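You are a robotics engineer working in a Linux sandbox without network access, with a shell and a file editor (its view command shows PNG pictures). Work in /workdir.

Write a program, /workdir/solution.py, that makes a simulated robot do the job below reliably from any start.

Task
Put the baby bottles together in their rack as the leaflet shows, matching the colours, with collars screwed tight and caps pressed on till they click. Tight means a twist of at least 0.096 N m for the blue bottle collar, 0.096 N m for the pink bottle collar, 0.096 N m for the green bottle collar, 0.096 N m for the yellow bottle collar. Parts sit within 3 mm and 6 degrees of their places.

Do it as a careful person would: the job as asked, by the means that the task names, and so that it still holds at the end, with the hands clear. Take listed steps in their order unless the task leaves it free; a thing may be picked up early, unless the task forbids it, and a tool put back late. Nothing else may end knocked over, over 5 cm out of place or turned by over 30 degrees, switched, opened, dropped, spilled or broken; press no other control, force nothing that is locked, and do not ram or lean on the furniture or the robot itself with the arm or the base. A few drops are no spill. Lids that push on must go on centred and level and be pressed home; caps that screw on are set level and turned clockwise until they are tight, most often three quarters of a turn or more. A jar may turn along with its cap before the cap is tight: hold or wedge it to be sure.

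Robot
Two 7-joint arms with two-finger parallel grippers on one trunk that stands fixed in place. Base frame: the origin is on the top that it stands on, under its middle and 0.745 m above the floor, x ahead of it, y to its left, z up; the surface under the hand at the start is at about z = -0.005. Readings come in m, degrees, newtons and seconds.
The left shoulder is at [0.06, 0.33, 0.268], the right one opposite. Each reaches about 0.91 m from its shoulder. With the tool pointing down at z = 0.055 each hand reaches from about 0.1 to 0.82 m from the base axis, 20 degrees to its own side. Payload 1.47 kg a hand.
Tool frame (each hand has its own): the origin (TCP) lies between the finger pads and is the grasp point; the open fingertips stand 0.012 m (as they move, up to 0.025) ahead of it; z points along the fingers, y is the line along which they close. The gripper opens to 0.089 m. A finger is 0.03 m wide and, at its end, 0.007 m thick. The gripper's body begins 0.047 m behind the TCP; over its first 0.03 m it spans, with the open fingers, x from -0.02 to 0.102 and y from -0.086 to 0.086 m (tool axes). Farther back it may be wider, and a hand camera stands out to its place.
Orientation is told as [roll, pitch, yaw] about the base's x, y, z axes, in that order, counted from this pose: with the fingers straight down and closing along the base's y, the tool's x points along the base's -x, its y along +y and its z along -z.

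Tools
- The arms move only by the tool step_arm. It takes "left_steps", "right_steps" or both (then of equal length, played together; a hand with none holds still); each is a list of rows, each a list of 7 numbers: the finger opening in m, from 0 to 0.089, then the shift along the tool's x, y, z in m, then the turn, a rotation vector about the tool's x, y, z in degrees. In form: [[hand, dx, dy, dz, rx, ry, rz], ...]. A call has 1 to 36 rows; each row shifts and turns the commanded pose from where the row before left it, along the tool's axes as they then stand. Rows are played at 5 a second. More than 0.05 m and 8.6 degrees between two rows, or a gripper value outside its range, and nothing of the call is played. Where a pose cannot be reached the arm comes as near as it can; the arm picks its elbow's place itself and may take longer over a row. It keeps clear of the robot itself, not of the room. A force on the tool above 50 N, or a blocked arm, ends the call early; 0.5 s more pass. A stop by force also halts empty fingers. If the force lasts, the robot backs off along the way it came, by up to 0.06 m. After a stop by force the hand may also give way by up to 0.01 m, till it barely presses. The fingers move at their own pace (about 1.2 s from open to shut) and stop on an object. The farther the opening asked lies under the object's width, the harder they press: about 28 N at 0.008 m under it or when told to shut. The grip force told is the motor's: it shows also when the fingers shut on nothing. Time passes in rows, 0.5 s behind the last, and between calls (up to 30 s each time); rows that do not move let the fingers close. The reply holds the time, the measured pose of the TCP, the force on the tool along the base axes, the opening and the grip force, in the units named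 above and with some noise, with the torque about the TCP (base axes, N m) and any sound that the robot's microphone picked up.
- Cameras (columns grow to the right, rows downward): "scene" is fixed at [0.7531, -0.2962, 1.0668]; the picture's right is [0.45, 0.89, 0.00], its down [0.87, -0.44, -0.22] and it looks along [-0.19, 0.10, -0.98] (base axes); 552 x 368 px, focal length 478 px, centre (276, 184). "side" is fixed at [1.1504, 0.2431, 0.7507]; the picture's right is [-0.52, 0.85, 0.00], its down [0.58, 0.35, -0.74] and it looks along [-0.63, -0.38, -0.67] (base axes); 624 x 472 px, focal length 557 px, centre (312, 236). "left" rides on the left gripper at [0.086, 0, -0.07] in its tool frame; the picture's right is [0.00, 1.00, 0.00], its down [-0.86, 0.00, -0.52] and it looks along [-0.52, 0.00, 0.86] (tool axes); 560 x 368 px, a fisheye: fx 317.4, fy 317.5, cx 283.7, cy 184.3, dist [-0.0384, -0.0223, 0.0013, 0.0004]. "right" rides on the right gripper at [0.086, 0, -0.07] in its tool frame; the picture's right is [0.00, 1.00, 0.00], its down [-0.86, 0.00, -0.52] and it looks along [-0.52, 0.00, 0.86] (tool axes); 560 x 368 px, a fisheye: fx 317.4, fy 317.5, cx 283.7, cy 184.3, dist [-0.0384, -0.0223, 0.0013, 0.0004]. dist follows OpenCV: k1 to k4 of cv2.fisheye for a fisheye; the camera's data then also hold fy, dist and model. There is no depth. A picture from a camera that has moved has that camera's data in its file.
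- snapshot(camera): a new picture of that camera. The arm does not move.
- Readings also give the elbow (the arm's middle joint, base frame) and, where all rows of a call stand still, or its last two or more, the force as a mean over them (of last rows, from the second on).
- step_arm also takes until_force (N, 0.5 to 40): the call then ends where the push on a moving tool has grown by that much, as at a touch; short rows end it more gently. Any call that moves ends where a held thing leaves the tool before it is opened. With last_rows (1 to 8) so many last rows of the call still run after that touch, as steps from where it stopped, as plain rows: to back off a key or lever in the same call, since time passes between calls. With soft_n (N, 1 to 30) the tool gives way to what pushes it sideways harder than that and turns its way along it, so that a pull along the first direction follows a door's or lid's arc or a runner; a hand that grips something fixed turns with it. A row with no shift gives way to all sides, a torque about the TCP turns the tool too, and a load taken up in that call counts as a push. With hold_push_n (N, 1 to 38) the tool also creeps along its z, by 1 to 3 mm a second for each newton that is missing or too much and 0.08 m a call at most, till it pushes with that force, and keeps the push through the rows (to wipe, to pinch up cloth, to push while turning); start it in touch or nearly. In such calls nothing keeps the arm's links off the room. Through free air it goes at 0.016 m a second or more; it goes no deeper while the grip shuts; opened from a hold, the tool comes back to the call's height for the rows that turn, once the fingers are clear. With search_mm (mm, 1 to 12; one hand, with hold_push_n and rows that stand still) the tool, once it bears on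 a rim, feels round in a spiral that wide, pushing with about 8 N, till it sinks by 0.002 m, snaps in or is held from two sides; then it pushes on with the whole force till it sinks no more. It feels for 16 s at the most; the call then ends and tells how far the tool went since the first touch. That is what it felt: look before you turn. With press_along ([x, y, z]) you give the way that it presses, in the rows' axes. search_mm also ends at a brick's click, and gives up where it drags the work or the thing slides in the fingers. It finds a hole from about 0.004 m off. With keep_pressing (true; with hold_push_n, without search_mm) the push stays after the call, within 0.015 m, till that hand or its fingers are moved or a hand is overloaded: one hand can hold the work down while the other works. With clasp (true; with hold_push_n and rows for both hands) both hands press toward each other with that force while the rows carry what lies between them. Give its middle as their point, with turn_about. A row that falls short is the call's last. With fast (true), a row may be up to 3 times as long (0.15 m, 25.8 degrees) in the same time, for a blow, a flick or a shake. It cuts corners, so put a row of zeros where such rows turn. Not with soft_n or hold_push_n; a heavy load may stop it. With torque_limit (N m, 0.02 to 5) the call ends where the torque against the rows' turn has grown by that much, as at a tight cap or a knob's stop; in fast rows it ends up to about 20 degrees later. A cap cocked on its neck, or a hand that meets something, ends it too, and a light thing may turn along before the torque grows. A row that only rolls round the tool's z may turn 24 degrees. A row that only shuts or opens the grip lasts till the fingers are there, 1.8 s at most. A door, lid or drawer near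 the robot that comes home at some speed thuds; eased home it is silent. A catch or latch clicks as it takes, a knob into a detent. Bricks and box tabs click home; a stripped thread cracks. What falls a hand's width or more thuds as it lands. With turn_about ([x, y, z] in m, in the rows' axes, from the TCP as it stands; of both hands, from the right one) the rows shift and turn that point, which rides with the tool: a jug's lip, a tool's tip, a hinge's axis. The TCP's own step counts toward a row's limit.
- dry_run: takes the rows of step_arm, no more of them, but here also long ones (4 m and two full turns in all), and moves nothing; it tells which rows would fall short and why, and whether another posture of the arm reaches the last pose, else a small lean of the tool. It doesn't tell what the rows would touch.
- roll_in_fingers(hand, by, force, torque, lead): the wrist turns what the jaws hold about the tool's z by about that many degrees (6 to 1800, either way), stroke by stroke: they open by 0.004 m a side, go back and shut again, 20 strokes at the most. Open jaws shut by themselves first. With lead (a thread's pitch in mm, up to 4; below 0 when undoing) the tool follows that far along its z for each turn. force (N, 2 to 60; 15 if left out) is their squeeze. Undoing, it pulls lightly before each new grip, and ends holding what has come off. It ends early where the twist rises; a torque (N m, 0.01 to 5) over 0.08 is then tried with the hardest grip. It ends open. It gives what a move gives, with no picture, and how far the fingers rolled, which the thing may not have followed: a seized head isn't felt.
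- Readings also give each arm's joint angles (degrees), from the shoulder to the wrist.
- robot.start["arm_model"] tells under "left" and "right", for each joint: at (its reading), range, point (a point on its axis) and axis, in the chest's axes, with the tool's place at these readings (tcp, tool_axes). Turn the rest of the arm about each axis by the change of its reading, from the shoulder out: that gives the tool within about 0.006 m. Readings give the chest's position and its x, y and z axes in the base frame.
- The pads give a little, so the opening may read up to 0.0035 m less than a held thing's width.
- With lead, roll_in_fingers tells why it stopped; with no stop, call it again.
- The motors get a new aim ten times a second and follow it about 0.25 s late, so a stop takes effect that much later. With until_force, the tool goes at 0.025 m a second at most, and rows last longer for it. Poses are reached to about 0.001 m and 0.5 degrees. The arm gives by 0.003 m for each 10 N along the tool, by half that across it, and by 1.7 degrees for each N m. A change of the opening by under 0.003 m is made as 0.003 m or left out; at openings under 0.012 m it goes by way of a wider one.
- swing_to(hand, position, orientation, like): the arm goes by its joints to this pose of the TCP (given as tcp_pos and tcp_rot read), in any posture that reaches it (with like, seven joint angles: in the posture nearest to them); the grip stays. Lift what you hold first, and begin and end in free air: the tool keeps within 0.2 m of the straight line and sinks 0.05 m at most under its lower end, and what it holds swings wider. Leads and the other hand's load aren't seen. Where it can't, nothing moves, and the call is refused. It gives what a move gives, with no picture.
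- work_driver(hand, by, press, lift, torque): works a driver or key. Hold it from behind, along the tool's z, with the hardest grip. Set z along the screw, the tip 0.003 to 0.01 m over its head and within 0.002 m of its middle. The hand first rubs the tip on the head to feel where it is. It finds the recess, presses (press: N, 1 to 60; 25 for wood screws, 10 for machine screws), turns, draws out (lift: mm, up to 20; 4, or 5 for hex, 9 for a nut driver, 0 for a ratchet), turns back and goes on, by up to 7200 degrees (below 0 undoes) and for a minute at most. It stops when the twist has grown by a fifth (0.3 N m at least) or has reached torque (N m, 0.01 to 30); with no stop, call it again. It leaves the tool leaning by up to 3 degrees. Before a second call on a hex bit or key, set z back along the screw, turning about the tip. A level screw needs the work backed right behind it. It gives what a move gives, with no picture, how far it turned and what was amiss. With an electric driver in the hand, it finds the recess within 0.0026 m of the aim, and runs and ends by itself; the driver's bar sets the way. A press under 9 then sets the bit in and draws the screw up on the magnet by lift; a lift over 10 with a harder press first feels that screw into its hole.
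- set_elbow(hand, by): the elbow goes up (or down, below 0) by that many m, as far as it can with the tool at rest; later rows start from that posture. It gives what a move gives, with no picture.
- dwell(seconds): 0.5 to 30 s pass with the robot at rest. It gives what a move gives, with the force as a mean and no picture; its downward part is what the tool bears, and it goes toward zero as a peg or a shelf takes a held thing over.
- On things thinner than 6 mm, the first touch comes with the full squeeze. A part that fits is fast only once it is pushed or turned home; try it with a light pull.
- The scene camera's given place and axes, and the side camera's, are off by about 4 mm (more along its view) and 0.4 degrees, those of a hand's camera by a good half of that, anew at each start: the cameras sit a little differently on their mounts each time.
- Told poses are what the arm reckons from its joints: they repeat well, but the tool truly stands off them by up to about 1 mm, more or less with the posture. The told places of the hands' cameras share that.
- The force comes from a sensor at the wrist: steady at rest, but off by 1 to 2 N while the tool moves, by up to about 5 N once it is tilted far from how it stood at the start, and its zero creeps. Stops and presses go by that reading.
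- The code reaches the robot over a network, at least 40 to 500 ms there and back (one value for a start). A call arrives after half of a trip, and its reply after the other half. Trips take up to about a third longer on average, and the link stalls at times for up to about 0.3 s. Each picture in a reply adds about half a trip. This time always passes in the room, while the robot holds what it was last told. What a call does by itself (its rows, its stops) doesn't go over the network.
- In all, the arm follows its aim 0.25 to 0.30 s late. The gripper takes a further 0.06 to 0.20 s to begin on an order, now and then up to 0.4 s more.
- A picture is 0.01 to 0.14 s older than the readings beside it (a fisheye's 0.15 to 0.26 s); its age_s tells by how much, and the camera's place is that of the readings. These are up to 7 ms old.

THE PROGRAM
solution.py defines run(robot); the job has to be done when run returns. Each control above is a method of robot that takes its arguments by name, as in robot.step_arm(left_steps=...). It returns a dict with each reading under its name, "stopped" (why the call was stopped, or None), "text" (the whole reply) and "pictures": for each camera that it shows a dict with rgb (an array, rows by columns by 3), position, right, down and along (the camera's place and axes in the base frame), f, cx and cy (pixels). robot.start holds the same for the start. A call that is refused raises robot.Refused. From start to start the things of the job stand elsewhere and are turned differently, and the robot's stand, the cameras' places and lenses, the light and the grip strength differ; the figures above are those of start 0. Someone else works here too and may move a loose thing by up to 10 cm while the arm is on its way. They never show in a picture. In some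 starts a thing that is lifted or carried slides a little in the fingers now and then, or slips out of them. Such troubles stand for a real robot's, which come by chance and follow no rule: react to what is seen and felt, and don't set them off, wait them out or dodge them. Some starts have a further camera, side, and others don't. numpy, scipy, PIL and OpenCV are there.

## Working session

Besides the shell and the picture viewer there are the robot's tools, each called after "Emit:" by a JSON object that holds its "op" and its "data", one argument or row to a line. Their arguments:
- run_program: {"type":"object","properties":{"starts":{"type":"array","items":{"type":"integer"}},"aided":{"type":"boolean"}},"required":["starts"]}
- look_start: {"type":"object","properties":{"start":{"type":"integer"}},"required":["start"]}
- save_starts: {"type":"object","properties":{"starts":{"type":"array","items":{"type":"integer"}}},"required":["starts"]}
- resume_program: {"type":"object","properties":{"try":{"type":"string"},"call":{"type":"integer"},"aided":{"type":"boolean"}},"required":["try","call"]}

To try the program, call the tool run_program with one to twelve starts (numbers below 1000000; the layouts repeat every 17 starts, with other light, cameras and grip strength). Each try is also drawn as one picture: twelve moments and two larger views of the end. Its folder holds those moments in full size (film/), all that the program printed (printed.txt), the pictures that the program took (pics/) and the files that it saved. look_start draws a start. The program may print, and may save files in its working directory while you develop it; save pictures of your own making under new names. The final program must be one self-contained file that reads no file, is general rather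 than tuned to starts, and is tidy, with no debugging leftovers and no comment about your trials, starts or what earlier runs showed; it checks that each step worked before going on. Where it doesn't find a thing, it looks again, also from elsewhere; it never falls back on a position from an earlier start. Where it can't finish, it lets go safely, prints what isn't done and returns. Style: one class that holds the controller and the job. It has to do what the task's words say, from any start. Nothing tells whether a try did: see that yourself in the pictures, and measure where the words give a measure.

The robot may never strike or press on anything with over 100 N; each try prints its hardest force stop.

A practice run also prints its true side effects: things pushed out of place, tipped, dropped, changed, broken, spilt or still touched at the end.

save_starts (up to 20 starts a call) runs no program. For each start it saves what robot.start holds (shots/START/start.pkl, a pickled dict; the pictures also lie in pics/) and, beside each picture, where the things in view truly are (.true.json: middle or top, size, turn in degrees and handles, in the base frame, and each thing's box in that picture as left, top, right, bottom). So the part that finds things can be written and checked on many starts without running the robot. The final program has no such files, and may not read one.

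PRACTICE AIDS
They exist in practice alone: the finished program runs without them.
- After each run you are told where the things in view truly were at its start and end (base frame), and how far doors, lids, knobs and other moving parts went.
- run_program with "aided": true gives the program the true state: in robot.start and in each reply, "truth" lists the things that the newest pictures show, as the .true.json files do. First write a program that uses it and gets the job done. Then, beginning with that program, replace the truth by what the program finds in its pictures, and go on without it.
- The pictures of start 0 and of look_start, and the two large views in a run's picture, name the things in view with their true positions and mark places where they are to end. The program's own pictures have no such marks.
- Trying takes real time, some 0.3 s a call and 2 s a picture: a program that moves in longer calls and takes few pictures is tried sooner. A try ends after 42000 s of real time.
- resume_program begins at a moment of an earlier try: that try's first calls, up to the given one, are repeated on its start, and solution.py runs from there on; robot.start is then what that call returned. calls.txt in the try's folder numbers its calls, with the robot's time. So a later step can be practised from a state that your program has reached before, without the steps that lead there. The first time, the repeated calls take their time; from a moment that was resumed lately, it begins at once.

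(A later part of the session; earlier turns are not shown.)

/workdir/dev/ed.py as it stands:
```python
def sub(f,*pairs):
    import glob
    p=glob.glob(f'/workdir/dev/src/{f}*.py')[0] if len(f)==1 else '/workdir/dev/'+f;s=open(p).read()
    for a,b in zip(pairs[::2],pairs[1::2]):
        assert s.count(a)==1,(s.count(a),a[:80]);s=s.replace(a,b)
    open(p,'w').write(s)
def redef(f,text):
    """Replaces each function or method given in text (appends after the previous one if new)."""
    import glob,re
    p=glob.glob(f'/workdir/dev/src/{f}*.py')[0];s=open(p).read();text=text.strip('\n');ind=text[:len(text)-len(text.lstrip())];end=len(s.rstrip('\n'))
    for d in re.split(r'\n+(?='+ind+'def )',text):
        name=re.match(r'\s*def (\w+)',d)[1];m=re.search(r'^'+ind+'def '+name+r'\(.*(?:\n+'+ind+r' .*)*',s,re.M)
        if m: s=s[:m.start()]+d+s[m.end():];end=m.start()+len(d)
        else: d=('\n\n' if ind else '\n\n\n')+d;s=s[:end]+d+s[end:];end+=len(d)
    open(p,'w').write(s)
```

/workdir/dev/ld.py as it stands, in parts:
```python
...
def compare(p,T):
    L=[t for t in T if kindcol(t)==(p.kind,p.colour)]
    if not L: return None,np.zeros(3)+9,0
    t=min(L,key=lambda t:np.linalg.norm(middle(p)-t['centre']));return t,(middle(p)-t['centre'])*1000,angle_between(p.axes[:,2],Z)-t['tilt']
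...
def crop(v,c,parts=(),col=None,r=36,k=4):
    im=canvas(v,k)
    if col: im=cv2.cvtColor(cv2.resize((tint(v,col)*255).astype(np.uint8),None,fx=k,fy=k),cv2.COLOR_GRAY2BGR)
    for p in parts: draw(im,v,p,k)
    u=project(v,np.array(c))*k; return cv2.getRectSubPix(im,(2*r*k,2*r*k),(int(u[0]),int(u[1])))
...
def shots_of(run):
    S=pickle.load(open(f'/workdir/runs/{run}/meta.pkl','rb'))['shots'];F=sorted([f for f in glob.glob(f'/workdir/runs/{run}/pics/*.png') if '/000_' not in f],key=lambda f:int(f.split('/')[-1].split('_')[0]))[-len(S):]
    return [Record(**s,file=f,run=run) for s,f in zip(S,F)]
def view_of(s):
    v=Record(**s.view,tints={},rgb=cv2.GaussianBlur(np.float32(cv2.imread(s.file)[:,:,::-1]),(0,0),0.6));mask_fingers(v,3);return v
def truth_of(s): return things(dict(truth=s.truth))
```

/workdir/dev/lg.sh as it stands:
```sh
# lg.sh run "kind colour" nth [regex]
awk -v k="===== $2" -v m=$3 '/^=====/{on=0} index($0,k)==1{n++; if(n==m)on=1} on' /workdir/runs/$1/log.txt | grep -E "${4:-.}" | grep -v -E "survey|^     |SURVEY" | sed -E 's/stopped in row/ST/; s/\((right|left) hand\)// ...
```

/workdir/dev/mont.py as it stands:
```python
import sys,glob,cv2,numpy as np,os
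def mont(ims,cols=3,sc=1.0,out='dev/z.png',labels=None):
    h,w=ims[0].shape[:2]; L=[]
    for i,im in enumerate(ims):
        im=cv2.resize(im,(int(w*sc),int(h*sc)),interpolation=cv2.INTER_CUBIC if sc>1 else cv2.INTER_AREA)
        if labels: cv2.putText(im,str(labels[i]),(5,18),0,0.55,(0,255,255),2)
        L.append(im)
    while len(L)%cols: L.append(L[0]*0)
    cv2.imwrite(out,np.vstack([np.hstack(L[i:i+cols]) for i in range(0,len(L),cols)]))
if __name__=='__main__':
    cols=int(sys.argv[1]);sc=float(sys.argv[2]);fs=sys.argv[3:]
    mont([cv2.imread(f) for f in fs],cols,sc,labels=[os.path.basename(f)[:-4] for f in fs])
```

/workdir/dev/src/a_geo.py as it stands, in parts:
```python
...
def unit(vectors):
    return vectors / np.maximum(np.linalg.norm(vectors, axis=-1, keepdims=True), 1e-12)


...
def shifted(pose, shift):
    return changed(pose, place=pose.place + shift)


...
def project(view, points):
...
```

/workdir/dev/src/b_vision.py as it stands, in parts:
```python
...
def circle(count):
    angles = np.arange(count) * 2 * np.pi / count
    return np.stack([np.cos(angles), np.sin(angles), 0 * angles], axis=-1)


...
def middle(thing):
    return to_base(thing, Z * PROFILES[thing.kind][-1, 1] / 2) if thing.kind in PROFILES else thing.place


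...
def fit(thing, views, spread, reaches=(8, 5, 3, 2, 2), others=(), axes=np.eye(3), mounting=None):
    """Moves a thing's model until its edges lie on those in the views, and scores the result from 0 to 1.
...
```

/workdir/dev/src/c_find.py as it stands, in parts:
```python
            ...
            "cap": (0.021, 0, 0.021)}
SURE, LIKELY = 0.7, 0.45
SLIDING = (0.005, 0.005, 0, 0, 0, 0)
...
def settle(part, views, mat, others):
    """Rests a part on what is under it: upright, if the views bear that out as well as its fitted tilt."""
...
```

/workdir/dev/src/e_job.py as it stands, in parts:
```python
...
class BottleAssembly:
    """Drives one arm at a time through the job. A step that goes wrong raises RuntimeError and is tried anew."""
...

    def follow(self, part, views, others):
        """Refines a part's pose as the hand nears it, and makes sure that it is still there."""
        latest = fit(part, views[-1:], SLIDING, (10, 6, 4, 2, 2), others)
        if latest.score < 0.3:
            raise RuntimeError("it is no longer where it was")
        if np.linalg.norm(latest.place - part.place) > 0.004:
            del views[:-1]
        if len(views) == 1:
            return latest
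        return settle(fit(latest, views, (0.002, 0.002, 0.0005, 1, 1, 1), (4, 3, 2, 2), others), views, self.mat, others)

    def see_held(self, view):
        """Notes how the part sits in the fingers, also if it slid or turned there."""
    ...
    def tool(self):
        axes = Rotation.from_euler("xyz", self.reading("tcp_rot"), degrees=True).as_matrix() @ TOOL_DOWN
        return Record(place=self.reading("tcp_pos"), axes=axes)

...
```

View /workdir/start0/pics/000_side.png

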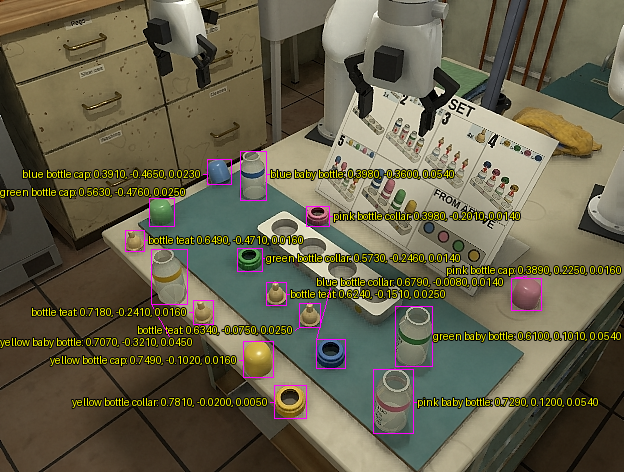

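```bash
cd /workdir; grep -E "=====|MISHAP" runs/015_start0/log.txt | tr '\n' ';' | cut -c1-3000; echo; W=200 sh dev/lg.sh 015_start0 "collar blue" 1 | head -90
```

```text
===== bottle blue call 52;===== bottle pink call 83;===== bottle green call 118;===== bottle yellow call 150;MISHAP it does not sit right;===== bottle yellow call 209;===== teat blue call 240;MISHAP it does not sit right;===== teat pink call 299;===== teat green call 331;MISHAP it does not sit right;===== teat yellow call 390;MISHAP it does not sit right;===== teat blue call 448;===== teat green call 480;MISHAP it does not sit right;===== teat yellow call 537;MISHAP it is no longer where it was;===== teat green call 594;MISHAP it is no longer where it was;===== teat yellow call 624;MISHAP it is no longer where it was;===== teat green call 658;MISHAP it is no longer where it was;===== teat yellow call 688;MISHAP it is no longer where it was;===== teat green call 718;MISHAP it is no longer where it was;===== teat yellow call 755;MISHAP it is no longer where it was;===== teat green call 792;MISHAP it does not sit right;===== teat yellow call 850;===== collar blue call 882;MISHAP the collar does not come tight;===== collar pink call 979;MISHAP the collar does not come tight;===== collar yellow call 1083;MISHAP the collar does not come tight;===== collar blue call 1185;===== collar pink call 1210;===== collar yellow call 1245;MISHAP it does not sit right;===== collar yellow call 1277;===== cap blue call 1336;MISHAP it is no longer where it was;===== cap pink call 1375;===== cap yellow call 1424;MISHAP it does not sit right;===== cap blue call 1482;MISHAP it is no longer where it was;===== cap yellow call 1520;===== cap blue call 1560;MISHAP it is no longer where it was;===== cap blue call 1599;MISHAP it is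 no longer where it was;===== cap blue call 1637;MISHAP it is no longer where it was;===== cap blue call 1675;MISHAP it is no longer where it was;

===== collar blue call 882
PLAN right collar blue [ .6786 -.0083 .0139] tilt 0.0 score .91 ERR [-0.4 -0.3 -0.1] truetilt 0 yaw 168.0 lean 0 cost 4 room .0180 direct True
883 pick.grip r [.5379 -.0009 .2041] [-0.1 0.2 85.5] F [-0.3 0.1 1.7] Tz -.01 w .0688 0.2 
884 pick.travel r [.6701 -.014 .206] [0.0 -0.1 -150.1] F [-0.6 0.0 1.7] Tz -.01 w .0688 0.0 
 fit follow collar blue [ .6787 -.0082 .0139] tilt 0.0 score .83 ERR [-0.3 -0.2 -0.1] truetilt 0 yaw 168.0
 => follow collar blue [ .6787 -.0082 .0139] tilt 0.0 score .83 ERR [-0.3 -0.2 -0.1] truetilt 0 yaw 168.0
887 pick.approach.move r [.6699 -.0126 .0905] [-0.2 0.2 -149.7] F [-0.5 0.1 1.9] Tz -.01 w .0688 0.2 
 fit follow collar blue [ .6786 -.0084 .0139] tilt 0.0 score .83 ERR [-0.4 -0.4 -0.1] truetilt 0 yaw 168.0
 fit follow collar blue [ .6787 -.0084 .0139] tilt 0.8 score .85 ERR [-0.3 -0.4 -0.1] truetilt 0 yaw 168.0
 => follow collar blue [ .6786 -.0083 .0139] tilt 0.0 score .85 ERR [-0.4 -0.3 -0.1] truetilt 0 yaw 168.0
890 pick.approach.move r [.6697 -.0139 .0307] [0.0 -0.3 -150.1] F [-0.4 0.1 1.8] Tz -.01 w .0688 0.1 
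 fit follow collar blue [ .6786 -.0087 .0139] tilt 0.0 score .78 ERR [-0.4 -0.7 -0.1] truetilt 0 yaw 168.0
 fit follow collar blue [ .6788 -.0085 .014 ] tilt 1.1 score .85 ERR [-0.2 -0.5 -0. ] truetilt 0 yaw 168.0
 => follow collar blue [ .6787 -.0085 .0139] tilt 0.0 score .85 ERR [-0.3 -0.5 -0.1] truetilt 0 yaw 168.0
893 pick.grip r [.6698 -.014 .0309] [0.0 -0.3 -150.2] F [-0.3 0.0 2.0] Tz -.01 w .0461 28.4 
894 pick.move r [.6695 -.0135 .0516] [0.0 -0.3 -150.2] F [-0.3 0.0 1.8] Tz -.01 w .0461 27.2 
895 pick.move r [.6693 -.0133 .2052] [0.0 -0.3 -150.2] F [-0.4 0.1 1.7] Tz -.01 w .0461 27.2 
896 put_in.travel r [.4769 -.2333 .2056] [-0.1 -0.4 -110.2] F [-0.6 0.1 1.6] Tz -.01 w .0461 28.1 
 fit see_held collar blue [ .4802 -.2234 .1886] tilt 0.1 score .64 ERR [-0.8 0.6 0.6] truetilt 0 yaw -153.0
 fit see_held collar blue [ .4801 -.2239 .1877] tilt 0.7 score .71 ERR [-0.9 0.1 -0.3] truetilt 0 yaw -153.0
 fit see_rack rack [ .5084 -.1133 .0304] tilt 0.0 score .76 yaw -14.56
 fit take_aim bottle blue [ .4796 -.2261 .0589] tilt 0.0 score .35 ERR [-1.4 -0.1 -0.1] truetilt 0 yaw 52.0
899 put_in.move r [.4758 -.236 .1955] [-0.1 -0.5 -110.3] F [-0.5 0.0 1.7] Tz 0.0 w .0461 28.1 
 fit see_held collar blue [ .4797 -.2262 .1787] tilt 0.1 score .61 ERR [-0.3 -0.2 0.7] truetilt 0 yaw -153.0
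 fit see_held collar blue [ .4796 -.2268 .1776] tilt 0.5 score .69 ERR [-0.4 -0.8 -0.4] truetilt 0 yaw -153.0
 fit see_rack rack [ .5085 -.1135 .0304] tilt 0.0 score .79 yaw -14.43
 fit take_aim bottle blue [ .4802 -.2265 .0589] tilt 0.0 score .40 ERR [-0.8 -0.5 -0.1] truetilt 0 yaw 52.0
902 put_in.move r [.4752 -.2363 .181] [0.3 -0.2 -110.2] F [-0.5 0.0 1.6] Tz 0.0 w .0461 27.7 
903 put_in.move r [.4762 -.2369 .1444] [-0.2 -0.1 -110.3] F [-0.5 0.0 1.6] Tz -.01 w .0461 28.1 
904 put_in.touch.move r [.4756 -.2367 .1337] [-0.2 -0.1 -110.3] F [-0.3 0.1 1.6] Tz -.01 w .0455 27.8 ST 9 : F changed by as much as was asked
905 put_in.release.grip r [.4758 -.2367 .1338] [-0.1 -0.1 -110.3] F [-0.5 0.0 1.7] Tz -.01 w .0589 0.1 
906 put_in.release.move r [.4751 -.2361 .1642] [-0.1 -0.5 -110.3] F [-0.5 0.0 1.6] Tz 0.0 w .0589 0.1 
907 put_in.release.withdraw.move r [.4755 -.2361 .2045] [-0.1 -0.5 -110.3] F [-0.4 -0.1 1.5] Tz -.01 w .0589 0.0 
908 examine.travel r [.4797 -.2261 .2039] [-0.1 0.0 -114.2] F [-0.5 0.1 1.7] Tz 0.0 w .0589 0.0 
911 examine.travel r [.4796 -.2265 .2041] [0.1 0.1 85.7] F [-0.4 -0.1 1.5] Tz -.01 w .0589 0.1 
 fit see_rack rack [ .5081 -.1139 .0304] tilt 0.0 score .81 yaw -14.52
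 fit examine collar blue [ .4798 -.2267 .1127] tilt 0.3 score .85 ERR [-1.2 0.3 -0.3] truetilt 0 yaw -155.0
914 screw.grip_ring.grip r [.4796 -.2265 .204] [0.1 0.1 85.8] F [-0.4 -0.1 1.6] Tz -.01 w .0536 0.1 
915 screw.grip_ring r [.4799 -.2266 .2044] [0.0 0.1 -21.9] F [-0.6 -0.2 1.5] Tz -.02 w .0536 0.1 
916 screw.grip_ring.approach.move r [.4796 -.2268 .1435] [-0.1 0.1 -22.2] F [-0.3 -0.2 1.7] Tz -.01 w .0536 0.0 
917 screw.grip_ring.approach.move r [.4797 -.2268 .1408] [0.0 0.1 -21.7] F [-0.3 -0.3 1.5] Tz -.01 w .0536 0.0 
918 screw.grip_ring.grip r [.4798 -.2268 .1409] [-0.1 0.1 -21.7] F [-0.3 -0.4 1.9] Tz 0.0 w .0396 23.8 
919 screw.twist r [.4797 -.2268 .1409] [-0.1 0.1 -21.7] F [-0.2 -0.4 2.0] Tz 0.0 w .0396 24.6 
920 screw.twist r [.4808 -.2264 .1408] [-0.1 -0.1 -21.7] F [-2.1 -1.2 8.6] Tz -.02 w .0396 24.5 
921 screw.twist r [.4803 -.2263 .1385] [-0.2 0.3 124.4] F [-0.6 -0.3 2.1] Tz 0.0 w .0392 24.5 ST 10 : the torque grew by the amount asked
922 screw.grip_ring.grip r [.4803 -.2264 .1384] [-0.2 0.3 124.4] F [-0.3 -0.3 1.5] Tz -.01 w .0536 0.2 
923 screw.grip_ring r [.4804 -.2264 .1386] [0.3 -0.1 -105.9] F [-0.4 -0.3 1.6] Tz -.01 w .0536 0.1 
924 screw.grip_ring.approach.move r [.4798 -.2266 .1422] [0.3 -0.1 -106.2] F [-0.5 -0.3 1.5] Tz -.01 w .0536 0.0 
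925 screw.grip_ring.approach.move r [.4799 -.2268 .139] [-0.2 0.0 -105.7] F [-0.1 -0.1 1.7] Tz -.01 w .0536 0.1 
926 screw.grip_ring.grip r [.4798 -.2268 .139] [-0.2 0.0 -105.7] F [-0.2 -0.3 1.8] Tz -.01 w .0403 26.4 
927 screw.twist r [.4798 -.2268 .139] [-0.2 0.0 -105.7] F [-0.2 -0.3 2.0] Tz -.01 w .0403 26.9 
928 screw.twist r [.4824 -.2256 .1382] [-0.1 0.3 -105.6] F [-6.1 -1.6 22.6] Tz 0.0 w .0403 27.2 
929 screw.twist r [.4824 -.226 .1373] [0.2 0.5 155.5] F [-5.3 -2.2 22.1] Tz .01 w .0403 26.8 
930 screw.twist.ease.move r [.4811 -.2261 .1371] [0.0 0.2 155.6] F [-0.2 -0.3 5.1] Tz -.01 w .0403 26.9 
931 screw.twist.ease.move r [.4799 -.2264 .1372] [0.0 0.1 155.5] F [0.2 -0.1 2.2] Tz -.01 w .0403 27.2 
932 screw.grip_ring.grip r [.4798 -.2265 .137] [0.1 0.0 155.5] F [-0.4 -0.4 1.7] Tz -.01 w .054 0.2 
933 screw.grip_ring r [.4798 -.2268 .1374] [-0.1 0.0 -106.1] F [-0.3 -0.2 1.5] Tz -.02 w .054 0.1 
934 screw.grip_ring.approach.move r [.4798 -.2269 .1415] [-0.1 0.0 -106.2] F [-0.4 -0.1 1.6] Tz -.02 w .054 0.0 
935 screw.grip_ring.approach.move r [.4797 -.227 .1373] [-0.1 0.0 -106.2] F [-0.3 -0.5 1.5] Tz -.01 w .054 0.1 
936 screw.grip_ring.grip r [.4803 -.2261 .1376] [-0.1 0.0 -106.2] F [-0.2 -0.3 2.0] Tz -.02 w .0403 25.7 
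937 screw.twist r [.4802 -.2261 .1376] [-0.1 0.0 -106.2] F [-0.2 -0.6 2.1] Tz -.01 w .0403 26.2 
938 screw.twist r [.4834 -.2247 .1371] [-0.2 0.4 -106.2] F [-8.0 -2.1 29.8] Tz -.01 w .0403 26.1 
939 screw.twist r [.4844 -.226 .1359] [0.2 0.8 155.1] F [-6.7 -3.4 30.7] Tz .01 w .0403 26.1 
940 screw.twist.ease.move r [.4815 -.226 .1366] [-0.1 0.3 155.0] F [1.2 -0.5 6.9] Tz -.02 w .0403 26.0 
941 screw.twist.ease.move r [.48 -.2266 .1366] [0.1 -0.1 155.0] F [0.4 -0.2 1.9] Tz -.02 w .0403 26.3 
942 screw.grip_ring.grip r [.48 -.2267 .1365] [0.1 -0.1 155.0] F [-0.2 -0.5 1.5] Tz -.01 w .0544 0.1 
943 screw.grip_ring r [.4801 -.2267 .1361] [0.0 -0.1 -106.3] F [-0.3 -0.5 1.6] Tz -.01 w .0544 0.1 
944 screw.grip_ring.approach.move r [.4795 -.2265 .1413] [0.0 -0.1 -106.5] F [-0.2 -0.4 1.6] Tz -.01 w .0544 0.1 
945 screw.grip_ring.approach.move r [.4801 -.2264 .1365] [0.0 0.2 -106.1] F [-0.2 -0.4 1.4] Tz -.01 w .0544 0.2 
946 screw.grip_ring.grip r [.4802 -.2265 .1366] [0.0 0.2 -106.1] F [0.0 -0.5 1.9] Tz -.01 w .04 26.1 
947 screw.twist r [.4802 -.2264 .1366] [0.0 0.2 -106.1] F [0.1 -0.5 1.9] Tz -.01 w .04 26.1 
948 screw.twist r [.4836 -.2252 .1363] [-0.3 0.5 -106.1] F [-10.4 -2.4 37.0] Tz .01 w .04 26.9 
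949 screw.twist r [.4854 -.2257 .1353] [0.1 0.8 154.9] F [-7.8 -3.5 37.4] Tz .02 w .0396 26.9 
950 screw.twist.ease.move r [.4828 -.2263 .1357] [-0.6 0.5 154.9] F [1.3 -0.7 9.1] Tz -.01 w .0396 26.0 
951 screw.twist.ease.move r [.481 -.2264 .1358] [-0.6 0.3 154.9] F [1.4 -0.3 4.2] Tz -.01 w .0396 26.3 
952 screw.twist.ease.move r [.4799 -.2267 .1367] [-0.3 0.1 155.0] F [0.1 -0.6 1.5] Tz -.01 w .0396 26.2 
MISHAP the collar does not come tight
953 free_hand.withdraw.move r [.4797 -.2269 .2048] [-0.4 0.0 154.9] F [-0.4 -0.4 1.1] Tz -.01 w .0396 25.5 
```

```bash
cd /workdir; W=170 sh dev/lg.sh 015_start0 "collar pink" 2 "twist|MISHAP|examine c"; W=170 sh dev/lg.sh 015_start0 "collar blue" 2 "twist|MISHAP|examine c";  W=170 sh dev/lg.sh 015_start0 "collar yellow" 3 "twist|MISHAP|examine c"; W=190 sh dev/lg.sh 015_start0 "cap pink" 1 "put_in|press|MISHAP|examine c|take_aim"
```

```text
 fit examine collar pink [ .5043 -.1504 .1099] tilt 1.1 score .84 ERR [-0.7 -0.4 -0.1] truetilt 0 yaw -166.0
1222 screw.twist r [.504 -.1502 .1375] [0.0 -0.1 -12.7] F [-0.5 -0.5 1.5] Tz -.02 w .0403 27.2 
1223 screw.twist r [.505 -.15 .1376] [-0.1 -0.2 -12.7] F [-2.0 -1.7 8.1] Tz -.03 w .0403 27.2 
1224 screw.twist r [.5053 -.1503 .1358] [0.2 0.3 150.7] F [-0.9 -0.6 1.8] Tz -.01 w .0403 27.7 ST 10 : the torque grew by the amount asked
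1230 screw.twist r [.504 -.1502 .1357] [0.0 0.1 -98.2] F [-0.4 -0.3 1.6] Tz -.02 w .0403 25.1 
1231 screw.twist r [.5067 -.1492 .1351] [-0.2 0.2 -98.1] F [-4.8 -2.5 22.2] Tz -.01 w .0403 25.7 
1232 screw.twist r [.5081 -.1498 .1341] [0.1 0.7 163.3] F [-4.2 -2.7 22.6] Tz -.01 w .0403 24.9 
1233 screw.twist.ease.move r [.506 -.1501 .1343] [-0.1 0.5 163.3] F [0.8 -0.7 5.7] Tz -.02 w .0403 24.4 
1234 screw.twist.ease.move r [.5046 -.1506 .1346] [-0.1 0.3 163.3] F [0.1 -0.1 1.6] Tz -.03 w .0403 25.0 
1240 screw.twist r [.5042 -.1504 .135] [0.1 -0.1 -98.9] F [-0.5 -0.4 1.6] Tz -.02 w .0403 25.8 
1241 screw.twist r [.5077 -.1487 .1345] [0.0 0.3 -98.9] F [-7.5 -3.6 29.8] Tz 0.0 w .0403 25.9 
1242 screw.twist r [.5088 -.1491 .134] [0.2 0.7 -160.7] F [-1.9 -1.1 3.4] Tz -.02 w .0403 25.7 ST 22 : the torque grew by the amount asked
1243 screw.twist.ease.move r [.5085 -.1492 .1349] [0.2 0.8 -160.7] F [-1.1 -1.0 1.2] Tz -.02 w .0403 25.7 
 fit examine collar blue [ .485 -.228 .1087] tilt 1.0 score .86 ERR [-1. 0. -0.3] truetilt 0 yaw 43.0
1197 screw.twist r [.4851 -.2281 .136] [0.0 0.0 -21.2] F [-0.3 -0.4 1.5] Tz -.02 w .0403 28.0 
1198 screw.twist r [.4862 -.2281 .1358] [0.1 -0.2 -21.2] F [-2.1 -0.9 8.4] Tz -.02 w .0403 27.4 
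1199 screw.twist r [.4861 -.2286 .1342] [-0.1 0.2 146.3] F [-1.0 -0.4 2.1] Tz -.04 w .0403 26.9 ST 10 : the torque grew by the amount asked
1205 screw.twist r [.4842 -.2283 .1344] [-0.1 -0.1 -106.2] F [0.1 -0.2 3.1] Tz -.03 w .0396 23.4 
1206 screw.twist r [.4872 -.2277 .1341] [-0.2 0.2 -106.2] F [-5.3 -1.7 22.0] Tz -.01 w .0396 22.5 
1207 screw.twist r [.4862 -.2276 .1341] [0.0 0.1 -112.4] F [-1.6 -0.9 4.2] Tz -.02 w .0396 23.2 ST 3 : the torque grew by the amount asked
1208 screw.twist.ease.move r [.4868 -.2272 .1348] [0.1 0.2 -112.4] F [-0.5 -0.4 0.8] Tz -.02 w .0396 23.6 
 fit examine collar yellow [.5446 .0014 .1109] tilt 0.3 score .87 ERR [-0.4 0.4 0.9] truetilt 0 yaw -9.0
1314 screw.twist l [.5446 .0016 .1384] [0.1 0.5 -69.1] F [-0.4 -1.4 -1.5] Tz -.01 w .0403 26.4 
1315 screw.twist l [.5458 .0005 .1382] [0.1 0.1 -69.1] F [-1.9 -0.4 7.5] Tz -.02 w .0403 26.7 
1316 screw.twist l [.546 .0001 .1354] [0.3 -0.3 3.1] F [-1.5 -0.6 8.3] Tz .01 w .0403 27.2 
1317 screw.twist.ease.move l [.5459 .0006 .1355] [0.2 0.0 3.1] F [-0.5 -1.5 2.8] Tz -.02 w .0403 26.5 
1318 screw.twist.ease.move l [.5457 .0005 .1356] [0.2 0.0 3.1] F [-0.2 -1.2 1.1] Tz -.01 w .0403 26.4 
1324 screw.twist l [.5448 .0017 .1359] [0.2 0.1 -84.6] F [-0.1 -1.3 -1.3] Tz -.01 w .0403 27.7 
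1325 screw.twist l [.5457 .0007 .1355] [0.2 -0.2 -84.7] F [-1.8 0.3 8.2] Tz -.03 w .0403 27.5 
1326 screw.twist l [.5459 .001 .1353] [0.1 -0.2 -107.9] F [-0.5 -1.0 -1.1] Tz -.01 w .0403 27.6 ST 3 : the torque grew by the amount asked
1332 screw.twist l [.5443 .0012 .136] [0.1 0.0 -153.6] F [-0.4 -1.7 -1.2] Tz 0.0 w .0396 22.0 
1333 screw.twist l [.5466 -.0004 .1348] [0.1 0.2 -153.6] F [-6.2 2.0 22.2] Tz .03 w .0392 23.2 
1334 screw.twist l [.5462 -.0005 .1352] [-0.1 0.3 -163.2] F [-1.8 -0.9 -0.7] Tz 0.0 w .0392 22.2 ST 4 : the torque grew by the amount asked
1390 put_in.travel l [.5053 -.1551 .2198] [0.4 -15.3 60.1] F [-0.7 -1.4 -2.3] Tz 0.0 w .0425 11.7 
 fit take_aim collar pink [ .5089 -.1493 .1079] tilt 0.0 score .82 ERR [-0.1 0.7 0.9] truetilt 0 yaw -164.0
1393 put_in.move l [.5084 -.1496 .2095] [0.0 -4.4 60.2] F [-0.7 -1.2 -2.1] Tz 0.0 w .0425 11.4 
 fit take_aim collar pink [ .5092 -.1493 .1079] tilt 0.0 score .84 ERR [0.2 0.7 0.9] truetilt 0 yaw -164.0
1396 put_in.move l [.5089 -.15 .1936] [0.5 -4.4 60.1] F [-0.2 -1.1 -2.1] Tz 0.0 w .0425 11.5 
1397 put_in.move l [.5091 -.1498 .1577] [0.1 -4.0 60.2] F [-0.7 -1.1 -2.1] Tz 0.0 w .0448 18.3 
1398 put_in.touch.move l [.5094 -.15 .1475] [0.3 -4.1 60.2] F [-0.8 -1.2 -2.1] Tz 0.0 w .0445 17.3 ST 11 : F changed by as much as was asked
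1399 put_in.push l [.5092 -.1485 .1469] [0.3 -4.3 60.8] F [-1.3 -2.5 3.0] Tz 0.0 w .0445 18.0 ['the left tool went since the first touch: [-.0004 .0018 -.0004]']
1400 put_in.push.ease.move l [.5092 -.1475 .147] [0.3 -4.1 60.3] F [-1.0 -2.1 1.3] Tz 0.0 w .0445 17.8 
1401 put_in.release.grip l [.5096 -.1468 .1449] [0.3 -4.6 60.2] F [-0.2 -1.2 -2.0] Tz 0.0 w .0576 0.1 
1402 put_in.release.move l [.5101 -.1473 .1744] [0.3 -4.6 60.2] F [-0.5 -0.9 -2.1] Tz -.01 w .0576 0.1 
1403 put_in.release.withdraw.move l [.5095 -.1473 .2046] [0.3 -4.6 60.2] F [-0.5 -1.1 -1.8] Tz 0.0 w .0576 0.2 
 fit examine cap pink [ .5075 -.1518 .1339] tilt 0.5 score .71 ERR [-1.5 -0.8 0.9] truetilt 0 yaw -44.0
1412 press.move r [.5074 -.1514 .1993] [-0.1 -0.1 -113.9] F [-0.5 -0.2 1.2] Tz -.03 w .0887 0.1 
1413 press.grip r [.5074 -.1515 .1992] [-0.1 -0.1 -113.9] F [-0.5 -0.2 1.3] Tz -.03 w 0.0 22.5 
1414 press.move r [.5079 -.1512 .1876] [-0.1 -0.1 -113.9] F [-0.7 -0.1 1.3] Tz -.02 w 0.0 23.1 
1415 press.touch.move r [.5079 -.1524 .1777] [-0.1 -0.1 -113.9] F [-0.8 0.0 1.7] Tz -.02 w 0.0 21.6 ST 10 : F changed by as much as was asked
1416 press.push r [.5108 -.1516 .1771] [0.4 0.2 -113.9] F [-3.0 -1.0 17.8] Tz -.03 w 0.0 22.1 
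1417 press.push.ease.move r [.5084 -.1518 .1775] [0.0 0.2 -113.9] F [-1.0 -0.1 5.9] Tz -.02 w 0.0 22.1 
1418 press.push.ease.move r [.5082 -.1524 .1774] [-0.1 0.2 -113.9] F [-0.6 0.3 3.7] Tz -.02 w 0.0 21.8 
1419 press.push.ease.move r [.5075 -.1527 .1782] [-0.2 0.1 -113.9] F [-0.7 -0.1 1.2] Tz -.02 w 0.0 23.1 
1420 press.push r [.5122 -.1511 .1762] [0.8 0.2 -114.1] F [-4.5 -2.2 27.9] Tz -.06 w 0.0 22.1 ['heard: snap']
1421 press.push.ease.move r [.5088 -.1514 .176] [0.4 0.2 -114.1] F [-1.4 -0.4 10.7] Tz -.03 w 0.0 22.4 
1422 press.push.ease.move r [.5081 -.152 .1763] [0.1 0.1 -114.1] F [-0.3 0.4 3.6] Tz -.02 w 0.0 21.9 
1423 press.push.ease.move r [.5077 -.1526 .1767] [0.1 0.0 -114.1] F [-0.6 0.1 1.7] Tz -.02 w 0.0 21.8 
1424 press.withdraw.move r [.5076 -.1528 .2042] [0.1 0.0 -114.1] F [-0.8 -0.1 1.2] Tz -.02 w 0.0 22.6 
```

```bash
cd /workdir; export OMP_NUM_THREADS=1 OPENBLAS_NUM_THREADS=1; python - <<'E'
exec(open('dev/ed.py').read())
redef('e','''
    def follow(self, part, views, others):
        """Refines a part's pose as the hand nears it, and makes sure that it is still there."""
        kept, moved = (fit(part, views[-1:], SLIDING, reaches, others) for reaches in ((3, 2, 2), (14, 10, 6, 4, 2, 2)))
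        if moved.score > kept.score + 0.1 and np.linalg.norm(moved.place - part.place) > 0.003:
            part = moved
            del views[:-1]
        part = settle(fit(part, views, (0.003, 0.003, 0.002, 3, 3, 3), (6, 4, 3, 2, 2), others), views, self.mat, others)
        if fit(part, views[-1:], SLIDING, (3, 2, 2), others).score < FAINT:
            raise RuntimeError("it is no longer where it was")
        return part
''')
sub('c','SURE, LIKELY = 0.7, 0.45','SURE, LIKELY, FAINT = 0.7, 0.45, 0.25')
E
cat > dev/t_follow.py <<'E'
exec(open('dev/ld.py').read())
FAINT=0
rng=np.random.default_rng(0)
for run in sys.argv[1:]:
    S=shots_of(run);last=None
    for i,s in enumerate(S):
        if s.where!='pick': continue
        if S[i-1].where!='pick':
            n=[x for x in S[i:i+3] if x.where=='pick'][-1];k,c=s.job
            part=min([p for p in s.parts if p.kind==k and p.colour in (c,'tan')],key=lambda p:np.linalg.norm(np.cross(middle(p)-n.tool.place,unit(n.tool.axes[:,2]-Z))));others=[p for p in s.parts if p is not part];views=[]
            t,e,a=compare(part,truth_of(s));print('\n',s.n,k,c,'tilt',t and t['tilt'],np.round(e,1),round(a),end=' | ')
        views.append(view_of(s));part=BottleAssembly.follow(s,part,views,others);t,e,a=compare(part,truth_of(s))
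        gone=max(fit(shifted(part,d*0.06),views[-1:],SLIDING,(14,10,6,4,2,2),others+[part]).score for d in circle(5))
        print(len(views),np.round(e,1),round(a),f'{fit(part, views[-1:], SLIDING, (3, 2, 2), others).score:.2f} ({gone:.2f})',end=' | ')
E
python dev/t_follow.py 015_start0
```

```text
 56 bottle blue tilt 0 [-1.  -0.1 -0.1] 0 | 1 [-1.1 -0.2 -0.1] 0 0.89 (0.29) | 2 [-1.1 -0.  -0.1] 0 0.89 (0.22) | 3 [-1.3 -0.  -0.1] 0 0.84 (0.28) | 
 89 bottle pink tilt 0 [ 0.2  0.9 -0.1] 0 | 1 [-0.4  0.7 -0.1] 0 0.82 (0.19) | 2 [-0.5  0.8 -0.1] 0 0.91 (0.18) | 3 [-0.6  0.9 -0.1] 0 0.75 (0.15) | 
 123 bottle green tilt 0 [-0.   0.  -0.1] 0 | 1 [-0.1  0.2 -0.1] 0 0.90 (0.13) | 2 [-0.3  0.3 -0.1] 0 0.91 (0.12) | 3 [-0.4  0.3 -0.1] 0 0.76 (0.13) | 
 156 bottle yellow tilt 0 [-1.6  0.5 -0.1] 0 | 1 [-1.2  0.5 -0.1] 0 0.87 (0.23) | 2 [-1.1  0.4 -0.1] 0 0.90 (0.27) | 3 [-1.2  0.3 -0.1] 0 0.81 (0.23) | 
 213 bottle yellow tilt 0 [-1.1  0.1 -0.2] 1 | 1 [-0.6  2.8 -5.1] 0 0.63 (0.18) | 2 [-0.8  3.3 -5.1] 0 0.36 (0.20) | 3 [-1.   3.8 -5.1] 0 0.33 (0.22) | 
 246 teat blue tilt 0 [0.2 4.7 1.6] 15 | 1 [-1.   0.4  0.4] 0 0.77 (0.17) | 2 [-1.1  0.4  0.4] 0 0.76 (0.22) | 3 [-1.   0.5  0.4] 0 0.64 (0.11) | 
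 304 teat pink tilt 0 [-0.4  0.4  0.4] 0 | 1 [-1.1  0.5  0.4] 0 0.66 (0.16) | 2 [-1.1  0.6  0.4] 0 0.76 (0.14) | 3 [-1.1  0.4  0.4] 0 0.42 (0.19) | 
 335 teat green tilt 62 [-0.1  0.8  0.6] -7 | 1 [0.5 2.6 2.3] -10 0.54 (0.35) | 2 [0.2 2.2 2.7] -9 0.42 (0.33) | 3 [0.3 2.8 2.2] -9 0.30 (0.23) | 
 395 teat yellow tilt 0 [-1.1 -0.1  0.4] 0 | 1 [-1.4 -0.1  0.4] 0 0.69 (0.35) | 2 [-1.2  0.   0.4] 0 0.79 (0.20) | 3 [-1.2  0.1  0.4] 0 0.73 (0.12) | 
 453 teat blue tilt 0 [-0.5 -0.3  0.4] 0 | 1 [-0.7 -0.2  0.4] 0 0.63 (0.08) | 2 [-0.8 -0.3  0.4] 0 0.81 (0.05) | 3 [-0.6 -0.2  0.4] 0 0.76 (0.04) | 
 484 teat green tilt 12 [-1.1 -0.2 -0.3] 1 | 1 [-2.   0.8 -2.1] 0 0.79 (0.32) | 2 [-2.   0.8 -1.9] 0 0.83 (0.37) | 3 [-1.7  0.4 -1.2] 0 0.75 (0.07) | 
 541 teat yellow tilt 16 [-0.5 -0.5 -0.5] 0 | 1 [ 0.5 -0.4  0.8] 2 0.77 (0.36) | 2 [ 0.6 -0.4  0.6] 2 0.78 (0.25) | 3 [0.7 0.1 0.1] 2 0.61 (0.08) | 
 561 teat yellow tilt 73 [2.8 6.  8.8] -59 | 1 [3.1 7.5 8.4] -54 0.43 (0.13) | 2 [ 2.2 10.4  5.5] -53 0.42 (0.13) | 3 [3.4 9.  8. ] -51 0.20 (0.09) | 
 598 teat green tilt 73 [2.7 6.2 8.9] -58 | 1 [1.8 4.1 7.3] -58 0.22 (0.05) | 
 628 teat yellow tilt 73 [2.6 6.4 8.9] -59 | 1 [2.5 9.1 6.8] -53 0.45 (0.12) | 2 [ 2.1 10.6  5.2] -52 0.46 (0.10) | 
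 662 teat green tilt 73 [2.5 6.  9.1] -59 | 1 [0.9 4.5 7.6] -59 0.22 (0.05) | 
 692 teat yellow tilt 73 [ 2.2  5.8 10.4] -57 | 1 [ 3.8  1.6 13.8] -52 0.41 (0.13) | 
 722 teat green tilt 73 [ 1.9  6.1 11.4] -57 | 1 [ 1.   1.3 13. ] -50 0.35 (0.15) | 2 [ 0.3 -2.7 16.8] -50 0.34 (0.18) | 3 [-0.1 -2.7 16.4] -50 0.26 (0.06) | 
 759 teat yellow tilt 73 [0.7 5.  9.1] -48 | 1 [1.3 6.9 7.7] -41 0.48 (0.16) | 2 [1.2 6.8 7.6] -40 0.46 (0.15) | 3 [1.2 6.1 8.3] -39 0.31 (0.14) | 
 796 teat green tilt 73 [-0.7  0.5  0.1] -5 | 1 [-1.  -0.7  1. ] -3 0.85 (0.16) | 2 [-1.1 -0.5  0.6] -3 0.87 (0.14) | 3 [-1.2 -0.5  0.1] -3 0.80 (0.09) | 
 855 teat yellow tilt 49 [0.1 0.5 0.8] -6 | 1 [-0.6 -0.8  0.2] -2 0.78 (0.21) | 2 [-0.4 -0.6 -0.4] -1 0.78 (0.18) | 3 [-0.2 -0.4 -1.4] 0 0.76 (0.06) | 
 886 collar blue tilt 0 [-0.4 -0.3 -0.1] 0 | 1 [-0.3 -0.2 -0.1] 0 0.83 (0.14) | 2 [-0.4 -0.3 -0.1] 0 0.84 (0.08) | 3 [-0.3 -0.5 -0.1] 0 0.78 (0.07) | 
 983 collar pink tilt 0 [-0.2  0.2 -0.1] 0 | 1 [ 0.5  0.6 -0.1] 0 0.82 (0.08) | 2 [ 0.5  0.8 -0.1] 0 0.82 (0.06) | 3 [ 0.3  0.8 -0.1] 0 0.73 (0.07) | 
 1087 collar yellow tilt 0 [-0.7 -0.2 -0.1] 0 | 1 [-0.6  0.2 -0.1] 0 0.90 (0.12) | 2 [-0.7  0.1 -0.1] 0 0.85 (0.10) | 3 [-0.8  0.2 -0.1] 0 0.78 (0.06) | 
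 1281 collar yellow tilt 0 [-1.  -0.2 -0.5] 1 | 1 [ 0.1 -0.1  0.4] 1 0.89 (0.10) | 2 [ 0.  -0.2  0.3] 0 0.85 (0.10) | 3 [ 0.  -0.1  0.4] 0 0.85 (0.06) | 
 1342 cap blue tilt 21 [-0.5  0.2  3.1] -1 | 1 [-1.5  0.4  2.1] 11 0.83 (0.00) | 2 [-1.5  0.5  2.1] 9 0.49 (0.01) | 3 [-1.4  0.7  2. ] 10 0.31 (0.00) | 
 1379 cap pink tilt 0 [0.1 0.7 0.4] 0 | 1 [-0.2 -0.1  0.4] 0 0.89 (0.00) | 2 [-0.2 -0.4  0.4] 0 0.67 (0.03) | 3 [-0.3 -0.5  0.4] 0 0.52 (0.03) | 
 1428 cap yellow tilt 0 [-0.4  0.   0.4] 0 | 1 [-1.1  0.4  0.4] 0 0.92 (0.01) | 2 [-1.5  0.1  0.4] 0 0.86 (0.03) | 3 [-1.6  0.   0.4] 0 0.76 (0.03) | 
 1487 cap blue tilt 21 [-0.4 -0.1  2.7] 0 | 1 [-1.3  0.8  2.2] 13 0.81 (0.00) | 2 [-1.5  0.4  2.7] 13 0.49 (0.00) | 3 [-1.4  0.6  2.6] 14 0.24 (0.01) | 
 1524 cap yellow tilt 0 [ 0.1 -0.3  0.7] 3 | 1 [-0.2 -1.9  3.4] 9 0.69 (0.08) | 2 [-0.1 -1.9  3.3] 11 0.65 (0.04) | 3 [ 0.2 -1.1  2.2] 12 0.41 (0.09) | 
 1566 cap blue tilt 21 [-0.2  0.8  3.4] -2 | 1 [-1.3  1.4  2.3] 10 0.83 (0.00) | 2 [-1.5  1.4  2.4] 11 0.44 (0.00) | 3 [-1.2  1.6  2.2] 11 0.22 (0.00) | 
 1604 cap blue tilt 21 [-0.4  0.8  3.1] -1 | 1 [-1.5  1.3  1.5] 6 0.85 (0.00) | 2 [-1.6  1.7  1.4] 5 0.47 (0.00) | 3 [-1.6  1.7  1.3] 4 0.31 (0.01) | 
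 1642 cap blue tilt 21 [0.1 1.3 3.7] -2 | 1 [-1.3  1.6  2.2] 10 0.82 (0.00) | 2 [-1.4  1.5  2.4] 11 0.46 (0.01) | 3 [-1.1  1.7  2.3] 12 0.24 (0.00) | 
 1680 cap blue tilt 21 [-0.1  1.1  3.3] -1 | 1 [-1.4  1.4  2. ] 11 0.81 (0.00) | 2 [-1.5  1.5  2.4] 12 0.50 (0.00) | 3 [-1.3  1.7  2.1] 10 0.24 (0.00) | 
```

```bash
cd /workdir; export OMP_NUM_THREADS=1 OPENBLAS_NUM_THREADS=1; cat dev/mont.py; python - <<'E'
exec(open('dev/ld.py').read())
S=shots_of('015_start0');ims=[]
for s in S:
    if s.n in (1342,1345,1348):
        v=view_of(s);p=[p for p in s.parts if p.kind=='cap' and p.colour=='blue'][0];p=fit(p,[v],SLIDING)
        ims+=[crop(v,middle(p),[p],r=90,k=2),crop(v,middle(p),[],col='blue',r=90,k=2)]
        u=project(v,middle(p));hsv=cv2.cvtColor(v.rgb/v.white,cv2.COLOR_RGB2HSV)
        print(s.n,[(d,np.round(hsv[int(u[1])+d,int(u[0])]*(1,100,1)).astype(int).tolist()) for d in range(-80,81,16)])
mont(ims[::2]+ims[1::2],3)
E
```

```text
import sys,glob,cv2,numpy as np,os
def mont(ims,cols=3,sc=1.0,out='dev/z.png',labels=None):
    h,w=ims[0].shape[:2]; L=[]
    for i,im in enumerate(ims):
        im=cv2.resize(im,(int(w*sc),int(h*sc)),interpolation=cv2.INTER_CUBIC if sc>1 else cv2.INTER_AREA)
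        if labels: cv2.putText(im,str(labels[i]),(5,18),0,0.55,(0,255,255),2)
        L.append(im)
    while len(L)%cols: L.append(L[0]*0)
    cv2.imwrite(out,np.vstack([np.hstack(L[i:i+cols]) for i in range(0,len(L),cols)]))
if __name__=='__main__':
    cols=int(sys.argv[1]);sc=float(sys.argv[2]);fs=sys.argv[3:]
    mont([cv2.imread(f) for f in fs],cols,sc,labels=[os.path.basename(f)[:-4] for f in fs])
1342 [(-80, [32, 57, 97]), (-64, [45, 40, 52]), (-48, [36, 32, 71]), (-32, [40, 25, 40]), (-16, [216, 45, 95]), (0, [217, 49, 151]), (16, [222, 25, 237]), (32, [190, 27, 107]), (48, [191, 26, 113]), (64, [191, 28, 112]), (80, [193, 30, 115])]
1345 [(-80, [40, 29, 77]), (-64, [37, 24, 55]), (-48, [207, 16, 49]), (-32, [209, 32, 56]), (-16, [216, 45, 91]), (0, [217, 50, 151]), (16, [220, 34, 189]), (32, [218, 37, 192]), (48, [215, 35, 192]), (64, [192, 28, 125]), (80, [188, 27, 120])]
1348 [(-80, [246, 15, 20]), (-64, [214, 28, 50]), (-48, [209, 33, 47]), (-32, [207, 34, 53]), (-16, [211, 36, 55]), (0, [216, 36, 54]), (16, [217, 43, 58]), (32, [222, 18, 136]), (48, [220, 37, 138]), (64, [194, 26, 115]), (80, [195, 24, 134])]
```

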